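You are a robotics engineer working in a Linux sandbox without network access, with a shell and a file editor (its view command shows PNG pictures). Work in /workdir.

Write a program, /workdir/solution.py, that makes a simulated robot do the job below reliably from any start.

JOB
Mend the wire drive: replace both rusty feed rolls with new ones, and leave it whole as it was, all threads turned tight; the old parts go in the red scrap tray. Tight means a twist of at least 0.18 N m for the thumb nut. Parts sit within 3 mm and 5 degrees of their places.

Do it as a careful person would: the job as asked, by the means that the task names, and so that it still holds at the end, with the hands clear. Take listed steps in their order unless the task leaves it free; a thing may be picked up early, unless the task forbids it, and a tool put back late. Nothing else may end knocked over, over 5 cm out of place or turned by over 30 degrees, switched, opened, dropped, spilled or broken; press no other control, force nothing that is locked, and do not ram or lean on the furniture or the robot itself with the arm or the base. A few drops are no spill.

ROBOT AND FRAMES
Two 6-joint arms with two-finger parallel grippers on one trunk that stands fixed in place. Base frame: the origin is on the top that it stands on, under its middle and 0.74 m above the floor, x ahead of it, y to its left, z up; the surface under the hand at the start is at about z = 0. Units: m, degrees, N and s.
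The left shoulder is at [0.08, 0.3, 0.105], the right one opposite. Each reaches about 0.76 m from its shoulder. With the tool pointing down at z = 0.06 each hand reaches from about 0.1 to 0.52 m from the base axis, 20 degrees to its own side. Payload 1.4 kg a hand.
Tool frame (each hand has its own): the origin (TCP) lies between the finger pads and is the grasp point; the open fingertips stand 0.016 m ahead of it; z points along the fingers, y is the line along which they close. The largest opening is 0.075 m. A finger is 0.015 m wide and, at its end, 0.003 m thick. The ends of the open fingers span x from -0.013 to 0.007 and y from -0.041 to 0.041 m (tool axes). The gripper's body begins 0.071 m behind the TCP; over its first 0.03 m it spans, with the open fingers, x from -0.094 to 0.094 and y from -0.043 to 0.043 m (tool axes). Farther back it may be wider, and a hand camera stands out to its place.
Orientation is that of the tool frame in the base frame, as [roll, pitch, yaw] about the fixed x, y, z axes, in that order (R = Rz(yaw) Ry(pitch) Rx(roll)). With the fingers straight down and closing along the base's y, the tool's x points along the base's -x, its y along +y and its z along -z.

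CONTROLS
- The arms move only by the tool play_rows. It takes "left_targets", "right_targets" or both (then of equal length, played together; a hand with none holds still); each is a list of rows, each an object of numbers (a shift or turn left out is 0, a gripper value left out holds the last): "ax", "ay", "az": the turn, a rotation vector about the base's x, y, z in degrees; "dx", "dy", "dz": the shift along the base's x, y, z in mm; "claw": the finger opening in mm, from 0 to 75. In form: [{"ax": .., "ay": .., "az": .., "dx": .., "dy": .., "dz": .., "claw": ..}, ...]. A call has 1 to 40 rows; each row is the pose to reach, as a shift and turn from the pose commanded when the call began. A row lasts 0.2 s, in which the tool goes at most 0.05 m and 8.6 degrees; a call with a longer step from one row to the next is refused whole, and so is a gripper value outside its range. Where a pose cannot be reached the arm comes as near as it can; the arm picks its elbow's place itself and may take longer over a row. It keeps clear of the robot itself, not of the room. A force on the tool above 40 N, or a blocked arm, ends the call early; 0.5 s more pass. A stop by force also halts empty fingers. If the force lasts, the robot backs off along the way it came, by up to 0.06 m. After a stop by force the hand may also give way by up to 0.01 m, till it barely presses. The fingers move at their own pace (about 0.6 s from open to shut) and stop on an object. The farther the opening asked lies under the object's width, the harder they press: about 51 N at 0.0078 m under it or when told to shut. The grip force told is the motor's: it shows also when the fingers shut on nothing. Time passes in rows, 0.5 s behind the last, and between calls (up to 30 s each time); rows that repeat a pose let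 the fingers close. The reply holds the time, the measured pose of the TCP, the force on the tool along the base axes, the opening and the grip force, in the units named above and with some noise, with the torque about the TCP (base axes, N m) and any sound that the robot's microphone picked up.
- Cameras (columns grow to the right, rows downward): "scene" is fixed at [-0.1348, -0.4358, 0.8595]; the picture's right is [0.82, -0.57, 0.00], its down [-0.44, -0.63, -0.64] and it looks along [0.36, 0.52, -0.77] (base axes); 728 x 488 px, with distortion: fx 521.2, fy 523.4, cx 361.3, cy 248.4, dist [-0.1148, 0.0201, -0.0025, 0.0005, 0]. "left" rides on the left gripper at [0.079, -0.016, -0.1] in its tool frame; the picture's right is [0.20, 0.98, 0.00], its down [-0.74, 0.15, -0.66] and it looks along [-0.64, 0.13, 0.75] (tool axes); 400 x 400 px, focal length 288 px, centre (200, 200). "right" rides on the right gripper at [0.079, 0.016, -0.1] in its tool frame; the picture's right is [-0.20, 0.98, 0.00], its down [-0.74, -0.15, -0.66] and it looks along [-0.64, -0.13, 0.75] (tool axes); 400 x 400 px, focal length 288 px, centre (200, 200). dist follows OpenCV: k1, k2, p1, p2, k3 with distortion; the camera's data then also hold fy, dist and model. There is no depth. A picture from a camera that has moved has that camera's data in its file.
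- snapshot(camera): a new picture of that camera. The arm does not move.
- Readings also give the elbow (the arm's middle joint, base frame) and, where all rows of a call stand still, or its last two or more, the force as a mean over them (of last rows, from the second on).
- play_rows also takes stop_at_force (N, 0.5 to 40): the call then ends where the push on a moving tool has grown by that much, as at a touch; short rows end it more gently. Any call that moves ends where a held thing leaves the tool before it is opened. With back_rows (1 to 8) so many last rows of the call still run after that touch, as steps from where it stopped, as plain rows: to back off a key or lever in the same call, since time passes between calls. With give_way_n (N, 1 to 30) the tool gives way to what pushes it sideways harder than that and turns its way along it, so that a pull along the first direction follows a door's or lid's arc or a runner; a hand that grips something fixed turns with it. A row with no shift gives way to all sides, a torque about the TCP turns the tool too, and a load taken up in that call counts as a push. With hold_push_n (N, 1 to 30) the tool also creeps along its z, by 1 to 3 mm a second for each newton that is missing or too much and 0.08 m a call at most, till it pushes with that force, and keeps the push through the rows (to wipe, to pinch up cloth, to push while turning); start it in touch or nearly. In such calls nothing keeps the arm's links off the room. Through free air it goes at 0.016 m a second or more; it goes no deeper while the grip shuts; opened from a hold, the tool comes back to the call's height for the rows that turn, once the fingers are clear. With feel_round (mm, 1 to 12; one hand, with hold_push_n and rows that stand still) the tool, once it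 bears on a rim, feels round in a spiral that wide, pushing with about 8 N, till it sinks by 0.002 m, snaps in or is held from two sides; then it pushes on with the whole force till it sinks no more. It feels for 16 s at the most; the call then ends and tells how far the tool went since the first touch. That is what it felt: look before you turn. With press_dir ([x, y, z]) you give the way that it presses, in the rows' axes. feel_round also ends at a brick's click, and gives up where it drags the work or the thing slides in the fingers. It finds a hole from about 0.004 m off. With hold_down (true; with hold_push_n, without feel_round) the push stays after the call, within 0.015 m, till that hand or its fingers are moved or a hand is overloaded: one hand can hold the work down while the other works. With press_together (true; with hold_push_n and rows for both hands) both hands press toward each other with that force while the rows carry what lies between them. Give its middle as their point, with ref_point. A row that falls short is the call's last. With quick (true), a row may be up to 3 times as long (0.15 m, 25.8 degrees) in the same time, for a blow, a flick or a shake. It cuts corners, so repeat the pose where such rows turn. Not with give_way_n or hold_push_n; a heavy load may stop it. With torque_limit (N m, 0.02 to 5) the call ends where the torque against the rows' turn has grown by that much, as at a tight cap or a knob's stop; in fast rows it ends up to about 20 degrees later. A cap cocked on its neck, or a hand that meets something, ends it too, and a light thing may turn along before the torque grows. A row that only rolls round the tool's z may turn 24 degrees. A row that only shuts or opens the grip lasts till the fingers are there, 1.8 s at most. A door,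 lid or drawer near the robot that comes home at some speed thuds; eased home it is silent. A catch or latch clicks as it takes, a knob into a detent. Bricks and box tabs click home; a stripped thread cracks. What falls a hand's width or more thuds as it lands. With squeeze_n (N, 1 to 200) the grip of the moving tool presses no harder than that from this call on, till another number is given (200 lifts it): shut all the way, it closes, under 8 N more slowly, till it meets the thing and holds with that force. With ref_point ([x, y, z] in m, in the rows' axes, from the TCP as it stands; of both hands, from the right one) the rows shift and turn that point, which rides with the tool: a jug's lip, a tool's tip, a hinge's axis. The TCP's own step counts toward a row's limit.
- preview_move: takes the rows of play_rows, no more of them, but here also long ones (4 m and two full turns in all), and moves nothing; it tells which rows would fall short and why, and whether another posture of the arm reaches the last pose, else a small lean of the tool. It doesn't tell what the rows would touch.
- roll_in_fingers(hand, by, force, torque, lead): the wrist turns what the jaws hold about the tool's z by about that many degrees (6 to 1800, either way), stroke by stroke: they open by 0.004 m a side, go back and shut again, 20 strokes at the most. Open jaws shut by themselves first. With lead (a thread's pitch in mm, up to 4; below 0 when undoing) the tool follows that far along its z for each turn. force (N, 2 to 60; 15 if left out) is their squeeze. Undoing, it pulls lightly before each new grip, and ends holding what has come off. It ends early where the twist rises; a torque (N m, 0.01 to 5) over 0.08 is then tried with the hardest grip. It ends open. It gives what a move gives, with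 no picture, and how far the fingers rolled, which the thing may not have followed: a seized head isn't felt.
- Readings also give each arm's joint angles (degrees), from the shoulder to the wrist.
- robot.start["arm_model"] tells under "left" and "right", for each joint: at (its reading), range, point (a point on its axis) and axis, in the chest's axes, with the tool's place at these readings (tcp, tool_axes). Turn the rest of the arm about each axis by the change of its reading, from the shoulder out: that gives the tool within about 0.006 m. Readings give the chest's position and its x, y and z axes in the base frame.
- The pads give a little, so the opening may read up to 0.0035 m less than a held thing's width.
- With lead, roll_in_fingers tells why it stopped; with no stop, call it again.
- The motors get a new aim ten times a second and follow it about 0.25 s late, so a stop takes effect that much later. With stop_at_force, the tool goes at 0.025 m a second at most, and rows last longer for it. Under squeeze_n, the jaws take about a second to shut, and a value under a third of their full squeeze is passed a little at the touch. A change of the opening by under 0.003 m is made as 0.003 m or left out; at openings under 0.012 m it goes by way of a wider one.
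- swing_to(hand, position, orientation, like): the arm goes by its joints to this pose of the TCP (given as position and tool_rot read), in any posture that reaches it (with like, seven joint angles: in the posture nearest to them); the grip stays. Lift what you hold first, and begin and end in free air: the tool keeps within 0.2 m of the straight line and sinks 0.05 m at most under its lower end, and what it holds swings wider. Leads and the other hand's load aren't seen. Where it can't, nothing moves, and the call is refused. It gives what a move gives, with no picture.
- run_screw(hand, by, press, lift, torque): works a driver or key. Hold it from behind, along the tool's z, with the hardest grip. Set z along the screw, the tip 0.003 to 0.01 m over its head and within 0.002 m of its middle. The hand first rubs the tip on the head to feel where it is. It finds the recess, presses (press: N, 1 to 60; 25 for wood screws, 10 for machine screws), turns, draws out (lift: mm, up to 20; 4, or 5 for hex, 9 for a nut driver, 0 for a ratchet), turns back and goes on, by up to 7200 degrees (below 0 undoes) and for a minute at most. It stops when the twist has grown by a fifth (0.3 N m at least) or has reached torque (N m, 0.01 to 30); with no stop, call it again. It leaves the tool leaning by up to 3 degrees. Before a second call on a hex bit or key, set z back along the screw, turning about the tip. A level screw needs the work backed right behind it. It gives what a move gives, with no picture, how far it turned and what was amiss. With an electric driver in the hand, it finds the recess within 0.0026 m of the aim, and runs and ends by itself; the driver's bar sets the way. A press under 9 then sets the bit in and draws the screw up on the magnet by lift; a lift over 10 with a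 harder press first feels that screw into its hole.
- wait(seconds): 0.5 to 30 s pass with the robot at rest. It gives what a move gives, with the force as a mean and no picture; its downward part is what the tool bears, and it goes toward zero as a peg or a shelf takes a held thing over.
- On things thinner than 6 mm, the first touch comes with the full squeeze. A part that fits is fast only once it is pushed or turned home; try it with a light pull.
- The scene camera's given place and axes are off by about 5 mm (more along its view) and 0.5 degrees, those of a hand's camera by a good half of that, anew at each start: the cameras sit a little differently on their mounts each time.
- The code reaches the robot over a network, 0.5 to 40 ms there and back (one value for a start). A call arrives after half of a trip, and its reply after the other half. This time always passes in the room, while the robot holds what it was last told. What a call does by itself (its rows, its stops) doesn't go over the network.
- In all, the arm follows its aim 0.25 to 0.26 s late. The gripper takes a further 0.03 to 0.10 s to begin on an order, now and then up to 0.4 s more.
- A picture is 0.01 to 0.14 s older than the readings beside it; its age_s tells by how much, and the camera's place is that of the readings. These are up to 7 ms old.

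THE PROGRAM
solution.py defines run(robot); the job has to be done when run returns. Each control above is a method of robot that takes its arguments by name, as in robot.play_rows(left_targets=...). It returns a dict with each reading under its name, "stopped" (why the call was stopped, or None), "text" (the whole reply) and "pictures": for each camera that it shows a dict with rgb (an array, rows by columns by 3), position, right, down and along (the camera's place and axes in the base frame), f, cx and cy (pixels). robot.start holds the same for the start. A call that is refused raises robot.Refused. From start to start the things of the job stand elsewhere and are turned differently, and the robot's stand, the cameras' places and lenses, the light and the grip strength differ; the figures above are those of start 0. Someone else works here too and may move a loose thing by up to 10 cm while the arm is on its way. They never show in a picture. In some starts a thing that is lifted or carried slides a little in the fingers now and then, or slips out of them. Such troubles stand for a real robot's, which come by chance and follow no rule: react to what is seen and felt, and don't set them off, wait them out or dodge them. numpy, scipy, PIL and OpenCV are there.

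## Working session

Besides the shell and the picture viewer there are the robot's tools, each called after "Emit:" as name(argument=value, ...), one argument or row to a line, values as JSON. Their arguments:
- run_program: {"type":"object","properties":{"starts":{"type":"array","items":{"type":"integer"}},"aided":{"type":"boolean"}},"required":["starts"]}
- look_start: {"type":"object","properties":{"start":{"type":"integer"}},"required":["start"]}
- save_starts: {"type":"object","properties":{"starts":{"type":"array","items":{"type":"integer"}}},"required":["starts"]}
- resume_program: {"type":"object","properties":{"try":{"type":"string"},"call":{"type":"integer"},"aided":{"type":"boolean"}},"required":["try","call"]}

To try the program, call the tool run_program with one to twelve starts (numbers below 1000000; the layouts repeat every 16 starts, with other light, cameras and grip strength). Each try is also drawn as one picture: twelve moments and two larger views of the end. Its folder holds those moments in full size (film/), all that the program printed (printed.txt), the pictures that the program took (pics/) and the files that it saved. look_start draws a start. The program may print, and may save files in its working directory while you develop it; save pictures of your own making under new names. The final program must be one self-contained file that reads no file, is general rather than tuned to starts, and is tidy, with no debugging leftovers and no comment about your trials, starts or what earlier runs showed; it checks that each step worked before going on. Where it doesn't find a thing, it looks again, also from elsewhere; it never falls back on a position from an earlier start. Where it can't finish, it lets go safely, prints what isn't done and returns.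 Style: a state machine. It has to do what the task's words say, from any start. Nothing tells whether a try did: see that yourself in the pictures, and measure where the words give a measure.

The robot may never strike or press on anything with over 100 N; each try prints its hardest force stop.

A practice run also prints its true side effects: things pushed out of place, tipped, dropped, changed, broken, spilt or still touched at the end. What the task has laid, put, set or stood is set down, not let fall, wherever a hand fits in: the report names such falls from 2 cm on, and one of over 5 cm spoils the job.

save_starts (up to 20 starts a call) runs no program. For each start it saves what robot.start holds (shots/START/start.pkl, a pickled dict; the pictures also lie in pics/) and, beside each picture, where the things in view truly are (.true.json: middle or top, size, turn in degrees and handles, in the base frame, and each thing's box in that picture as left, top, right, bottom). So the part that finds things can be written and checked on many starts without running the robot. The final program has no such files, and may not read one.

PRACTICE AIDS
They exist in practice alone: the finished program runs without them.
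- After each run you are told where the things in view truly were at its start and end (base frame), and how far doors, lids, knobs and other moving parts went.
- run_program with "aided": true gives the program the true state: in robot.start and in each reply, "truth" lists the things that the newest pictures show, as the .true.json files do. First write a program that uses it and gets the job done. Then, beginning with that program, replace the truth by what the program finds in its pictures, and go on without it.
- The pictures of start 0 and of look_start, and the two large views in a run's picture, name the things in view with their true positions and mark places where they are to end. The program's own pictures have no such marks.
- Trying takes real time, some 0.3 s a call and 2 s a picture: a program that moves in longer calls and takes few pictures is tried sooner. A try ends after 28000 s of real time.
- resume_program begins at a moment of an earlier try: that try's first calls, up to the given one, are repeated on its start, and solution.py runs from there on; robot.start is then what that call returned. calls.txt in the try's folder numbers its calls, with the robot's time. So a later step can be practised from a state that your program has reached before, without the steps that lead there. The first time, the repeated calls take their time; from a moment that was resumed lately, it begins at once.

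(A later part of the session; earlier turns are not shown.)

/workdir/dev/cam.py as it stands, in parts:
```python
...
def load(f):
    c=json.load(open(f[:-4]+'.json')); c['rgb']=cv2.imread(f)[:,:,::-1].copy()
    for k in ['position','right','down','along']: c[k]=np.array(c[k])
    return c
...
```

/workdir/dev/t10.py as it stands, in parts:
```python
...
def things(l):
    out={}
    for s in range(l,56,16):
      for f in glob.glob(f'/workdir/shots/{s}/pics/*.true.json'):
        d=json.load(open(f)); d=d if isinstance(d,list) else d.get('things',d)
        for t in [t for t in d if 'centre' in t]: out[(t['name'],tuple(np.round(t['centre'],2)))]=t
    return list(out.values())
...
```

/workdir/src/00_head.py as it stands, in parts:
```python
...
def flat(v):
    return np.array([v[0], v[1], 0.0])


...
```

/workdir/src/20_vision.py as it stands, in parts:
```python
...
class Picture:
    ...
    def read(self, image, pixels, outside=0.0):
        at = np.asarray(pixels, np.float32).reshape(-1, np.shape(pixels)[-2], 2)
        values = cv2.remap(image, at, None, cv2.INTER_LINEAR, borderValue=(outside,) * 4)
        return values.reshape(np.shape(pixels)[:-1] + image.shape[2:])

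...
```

View /workdir/dev/m.png

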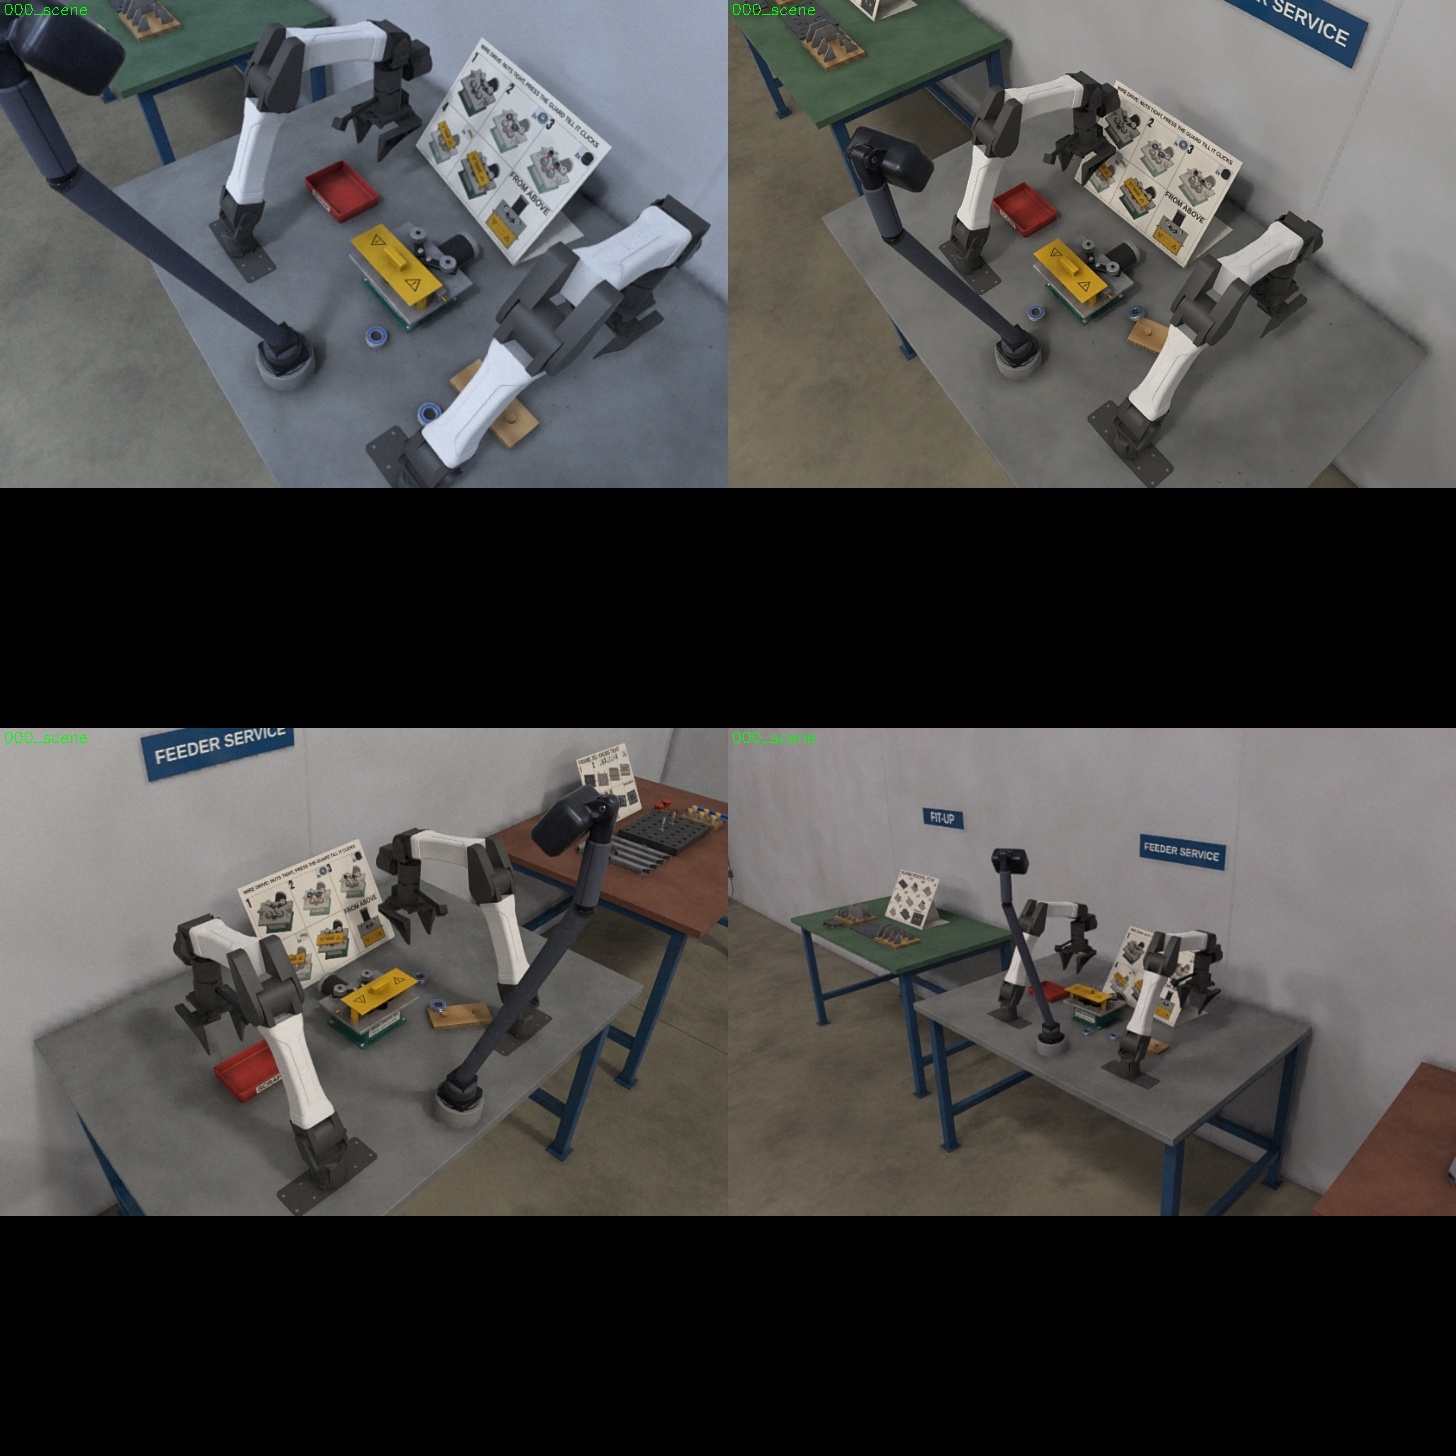

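```bash
cd /workdir && ls runs/012_start3/pics runs/007_start0/pics runs/008_start0/pics runs/003_start0/pics; cat runs/012_start3/printed.txt | head -50
```

```text
runs/003_start0/pics:
000_left.json
000_left.png
000_right.json
000_right.png
000_scene.json
000_scene.png
003_left.json
003_left.png
006_left.json
006_left.png
008_left.json
008_left.png
018_left.json
018_left.png
020_left.json
020_left.png
022_left.json
022_left.png
024_left.json
024_left.png
027_left.json
027_left.png
029_left.json
029_left.png
031_left.json
031_left.png
032_scene.json
032_scene.png

runs/007_start0/pics:
143_left.json
143_left.png
145_left.json
145_left.png
147_left.json
147_left.png
150_left.json
150_left.png
152_left.json
152_left.png
154_left.json
154_left.png
156_left.json
156_left.png
158_left.json
158_left.png
160_left.json
160_left.png
162_left.json
162_left.png
165_left.json
165_left.png
167_left.json
167_left.png
169_left.json
169_left.png
171_left.json
171_left.png
173_left.json
173_left.png
175_left.json
175_left.png
177_left.json
177_left.png

runs/008_start0/pics:
180_left.json
180_left.png
182_left.json
182_left.png
191_left.json
191_left.png
193_left.json
193_left.png
195_left.json
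195_left.png
198_left.json
198_left.png
200_left.json
200_left.png
202_left.json
202_left.png
204_left.json
204_left.png
206_left.json
206_left.png
209_left.json
209_left.png
211_left.json
211_left.png
213_left.json
213_left.png
215_left.json
215_left.png

runs/012_start3/pics:
000_left.json
000_left.png
000_right.json
000_right.png
000_scene.json
000_scene.png
003_left.json
003_left.png
006_left.json
006_left.png
008_left.json
008_left.png
011_left.json
011_left.png
023_left.json
023_left.png
029_right.json
029_right.png
032_right.json
032_right.png
034_right.json
034_right.png
037_right.json
037_right.png
049_right.json
049_right.png
056_left.json
056_left.png
057_scene.json
057_scene.png
059_left.json
059_left.png
060_scene.json
060_scene.png
062_left.json
062_left.png
063_scene.json
063_scene.png
065_left.json
065_left.png
066_scene.json
066_scene.png
069_left.json
069_left.png
070_scene.json
070_scene.png
   #1 TXT ["left joints allow a turn about the tool's z of: [120.0, -130.0]"] STOP None
   #2 TXT ["left joints allow a turn about the tool's z of: [120.0, -120.0]"] STOP None
left ag 0.82 368 jump [16.96 17.34  9.38  0.75  7.76 -1.75] off [-2.39  1.97  0.35  5.44 -1.13  0.58] D [278.22   1.31  -0.37]
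   #4 TXT ["left joints allow a turn about the tool's z of: [170.0, -70.0]"] STOP None
left ag 0.82 316 jump [ 1.4  -2.04 -1.34 -0.06  0.11  0.43] off [-2.03  1.1   1.09  5.61 -0.65  2.  ] D [276.34   3.57  -0.22]
   #6 TXT ["left joints allow a turn about the tool's z of: [70.0, -170.0]"] STOP None
left ag 0.79 324 jump [ 1.05  1.57  1.38  0.28  0.29 -0.34] off [-2.45  0.86  1.65  5.62 -0.99  1.12] D [274.91   6.32  -0.04]
   #8 TXT ["left joints allow a turn about the tool's z of: [120.0, -120.0]"] STOP None
left ag 0.82 382 jump [ 0.26 -1.31 -0.25 -0.04 -0.01  0.42] off [-2.16  0.75  1.67  5.61 -0.8   1.21] D [274.85   6.14   0.08]
  lag [-0.89 -0.44  1.48] [0.17 0.27 0.32] [0. 0. 0.]
   #10 TXT ["left joints allow a turn about the tool's z of: [120.0, -120.0]"] STOP None
  lag [-0.11  0.21 -0.32] [-0.16  0.04  0.02] [ 0.71  0.35 -1.18]
   #11 TXT ["left joints allow a turn about the tool's z of: [120.0, -120.0]"] STOP None
  lag [-0.01  0.21 -0.22] [-0.16  0.04  0.02] [ 0.8   0.18 -0.92]
   #12 TXT ["left joints allow a turn about the tool's z of: [120.0, -120.0]"] STOP None
  lag [-0.49 -0.31 -0.06] [ 0.04 -0.05  0.07] [ 0.81  0.02 -0.75]
   #13 TXT ["left joints allow a turn about the tool's z of: [120.0, -120.0]"] STOP None
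  lag [ 0.44  0.89 -1.21] [ 0.02 -0.18 -0.2 ] [ 1.2   0.26 -0.7 ]
   #14 TXT ["left joints allow a turn about the tool's z of: [120.0, -120.0]"] STOP None
   #15 TXT ["left joints allow a turn about the tool's z of: [120.0, -120.0]"] STOP None
  down lag [ 0.39 -0.95 -0.56]
   #16 TXT ["left joints allow a turn about the tool's z of: [120.0, -120.0]"] STOP None
  down lag [ 0.98 -0.64 -2.56]
   #17 TXT ["left joints allow a turn about the tool's z of: [120.0, -120.0]"] STOP None
  down lag [ 0.67 -0.32 -2.  ]
   #18 TXT ["left joints allow a turn about the tool's z of: [120.0, -120.0]"] STOP None
  down lag [ 0.38 -0.29 -1.43]
   #19 TXT ["left joints allow a turn about the tool's z of: [120.0, -120.0]"] STOP None
  down lag [ 0.37 -0.43 -1.77]
left ag 0.82 412 jump [-0.51  0.79  0.31 -0.1  -0.01 -0.12] off [-2.26  0.85  1.5   5.66 -0.75  1.18] D [274.68   6.28   0.33]
   #21 TXT ["left joints allow a turn about the tool's z of: [120.0, -120.0]"] STOP None
   #22 TXT ["left joints allow a turn about the tool's z of: [110.0, -130.0]"] STOP None
   #23 TXT ["right joints allow a turn about the tool's z of: [130.0, -120.0]"] STOP None
   #24 TXT ["right joints allow a turn about the tool's z of: [120.0, -120.0]"] STOP None
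right ag 0.82 351 jump [ 2.17 10.3   0.77  1.41  0.27 -5.26] off [ 3.13  0.06  0.31 -0.05  2.54 -2.45] D [276.21   6.45   0.3 ]
   #26 TXT ["right joints allow a turn about the tool's z of: [170.0, -70.0]"] STOP None
right ag 0.80 323 jump [-0.03 -0.64 -0.19  0.15  0.3   0.13] off [ 3.26 -0.08  0.43  0.11  2.93 -1.95] D [274.86   5.22   0.4 ]
   #28 TXT ["right joints allow a turn about the tool's z of: [70.0, -170.0]"] STOP None
right ag 0.83 341 jump [ 1.    0.52 -0.81 -0.05  0.06 -0.28] off [ 3.4  -0.4   0.65  0.2   2.83 -2.03] D [274.3    4.57   0.41]
   #30 TXT ["right joints allow a turn about the tool's z of: [120.0, -120.0]"] STOP None
right ag 0.82 355 jump [ 0.36 -1.74  0.93  0.17  0.12  0.19] off [ 3.12 -0.18  0.6   0.16  2.88 -2.21] D [274.88   4.75   0.41]
  lag [ 0.12 -0.8   0.66] [-0.32 -0.11  0.28] [0. 0. 0.]
   #32 TXT ["right joints allow a turn about the tool's z of: [120.0, -120.0]"] STOP None
  lag [-0.27 -0.51  0.71] [-0.12  0.1   0.15] [-0.1   0.64 -0.53]
   #33 TXT ["right joints allow a turn about the tool's z of: [120.0, -120.0]"] STOP None
  lag [ 0.01 -0.1   0.21] [-0.12  0.1   0.15] [ 0.12  1.05 -1.1 ]
   #34 TXT ["right joints allow a turn about the tool's z of: [120.0, -120.0]"] STOP None
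  lag [ 0.75  1.25 -1.24] [ 0.31 -0.17 -0.02] [ 0.11  1.13 -1.27]
   #35 TXT ["right joints allow a turn about the tool's z of: [120.0, -120.0]"] STOP None
  lag [ 0.86  0.96 -1.05] [ 0.25 -0.11 -0.22] [-0.49  0.13 -0.27]
```

```bash
cd /workdir && cat > dev/t14.py <<'EOF'
exec(open('dev/t10.py').read().split('class Rb')[0])
for l in range(16):
    T=things(l); g=np.array([t for t in T if t['name']=='roll guard'][0]['centre'])
    s='%2d g=(%d,%d)'%(l,g[0]*1e3,g[1]*1e3)
    for n in ('leaflet','red scrap tray','peg board','new feed roll'):
        for t in [t for t in T if t['name']==n]:
            c=(np.array(t['centre'])-flat(g))*1e3
            s+=' | %s (%d,%d) %d'%(n[:3],c[0],c[1],t['yaw'])+(' t%d'%t['tilt'] if t['tilt'] else '')
    print(s, set(t['name'] for t in T)-{'leaflet','red scrap tray','peg board','new feed roll','roll guard'})
EOF
python3 dev/t14.py; python3 - <<'EOF'
import pickle
d=pickle.load(open('/workdir/shots/3/start.pkl','rb'))
print(d['text'][:1500]); print(d['arm_model']['left'])
EOF
```

```text
 0 g=(238,0) | lea (387,110) -100 | red (82,300) -90 | peg (12,-270) -90 | new (-91,-223) -41 | new (-74,-49) 6 set()
 1 g=(288,-50) | lea (382,14) -96 | red (82,300) -90 | peg (12,-270) -90 | new (145,-240) 124 | new (-2,-413) -33 {'rusty feed roll'}
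 2 g=(188,50) | lea (366,107) -88 | red (82,300) -90 | peg (90,-223) -67 | new (90,-131) -5 t24 | new (-87,21) 56 {'rusty feed roll'}
 3 g=(288,0) | lea (340,13) -105 | red (82,300) -90 | peg (12,-270) -90 | new (139,-239) 134 | new (-60,-132) -162 {'rusty feed roll', 'thumb nut'}
 4 g=(238,50) | lea (312,-70) -99 | red (82,300) -90 | peg (12,-270) -90 | new (-24,-151) 35 | new (-66,-57) 85 {'rusty feed roll'}
 5 g=(288,-100) | lea (321,108) -72 | red (82,300) -90 | peg (121,-243) -83 | new (-13,-276) -124 | new (169,-263) -132 t26 {'rusty feed roll', 'thumb nut'}
 6 g=(288,-100) | lea (383,-103) -86 | red (82,300) -90 | peg (12,-270) -90 | new (-77,-25) -48 | new (172,-91) -32 {'rusty feed roll', 'thumb nut'}
 7 g=(288,100) | lea (334,79) -76 | red (82,300) -90 | peg (12,-270) -90 | new (-51,-123) 72 | new (-174,-213) 166 set()
 8 g=(188,0) | lea (364,15) -94 | red (82,300) -90 | peg (12,-270) -90 | new (108,-144) -52 | new (-102,-119) 172 set()
 9 g=(288,-50) | lea (354,-106) -87 | red (82,300) -90 | peg (-98,-180) -124 | new (75,-222) 119 | new (-45,-157) 42 {'rusty feed roll'}
10 g=(288,-100) | lea (329,53) -93 | red (82,300) -90 | peg (12,-270) -90 | new (-104,-72) -104 | new (139,-213) 27 set()
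11 g=(188,100) | lea (352,-75) -82 | red (82,300) -90 | peg (12,-270) -90 | new (-74,-205) 7 | new (148,-70) -165 set()
12 g=(288,-100) | lea (368,54) -91 | red (82,300) -90 | peg (12,-270) -90 | new (-66,-189) 75 | new (-3,-134) 87 {'rusty feed roll'}
13 g=(288,-100) | lea (341,79) -88 | red (82,300) -90 | peg (34,-190) -130 | new (69,-199) -49 | new (105,-315) -117 {'rusty feed roll'}
14 g=(288,0) | lea (334,-102) -83 | red (82,300) -90 | peg (12,-270) -90 | new (-102,-64) -102 | new (47,-149) 142 {'rusty feed roll'}
15 g=(288,0) | lea (372,-102) -90 | red (82,300) -90 | peg (12,-270) -90 | new (130,-259) -73 | new (-169,-153) -52 set()
t: 0.0
left_position: [0.3979, 0.2967, 0.1007]
left_tool_rot: [-179.7, -1.2, -180.0]
left_contact_force: [-0.5, 0.5, -0.9]
left_torque: [-0.01, -0.01, 0.0]
left_width: 0.0751
left_grip_force: 0.0
left_joint angles: [0.4, 25.7, 0.0, 78.8, 76.7, 89.7, 0.3]
left_elbow: [0.1941, 0.299, 0.343]
right_position: [0.3973, -0.2967, 0.1181]
right_tool_rot: [179.8, -2.1, 179.9]
right_contact_force: [-0.6, -0.1, 0.2]
right_torque: [0.0, -0.02, -0.05]
right_width: 0.0751
right_grip_force: 0.0
right_joint angles: [0.4, 26.6, 0.0, 73.6, 81.9, 89.8, 0.5]
right_elbow: [0.1982, -0.2989, 0.3408]
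chest position: [0.0001, 0.0001, 0.105]
chest axes: [[1.0, 0.0, 0.0], [0.0, 1.0, 0.0], [0.0, 0.0, 1.0]]
{'at': [0.38, 25.68, 0.0, 78.75, 76.73, 89.74, 0.34], 'range': [[-148.0, 173.0], [-88.0, 118.0], [0.0, 0.0], [2.0, 175.0], [-88.0, 88.0], [2.0, 178.0], [-118.0, 118.0]], 'point': [[0.06, 0.3, -0.0409], [0.08, 0.2998, 0.0], [0.08, 0.2998, 0.0], [0.1944, 0.2991, 0.238], [0.4466, 0.2974, 0.235], [0.4846, 0.2972, 0.1602], [0.4444, 0.2973, 0.1257]], 'axis': [[0.0, 0.0, -1.0], [0.0067, 1.0, 0.0], [0.0, 0.0, 0.0], [0.0067, 1.0, 0.0], [0.0067, 1.0, 0.0], [0.9998, -0.0067, -0.0202], [0.0203, 0.0044, 0.9998]], 'slides': [False, False, False, False, False, False, False], 'tcp': [0.3978, 0.2967, -0.0043], 'tool_axes': [[-0.9998, 0.0008, 0.0203], [0.0007, 1.0, -0.0044], [-0.0203, -0.0044, -0.9998]]}
```

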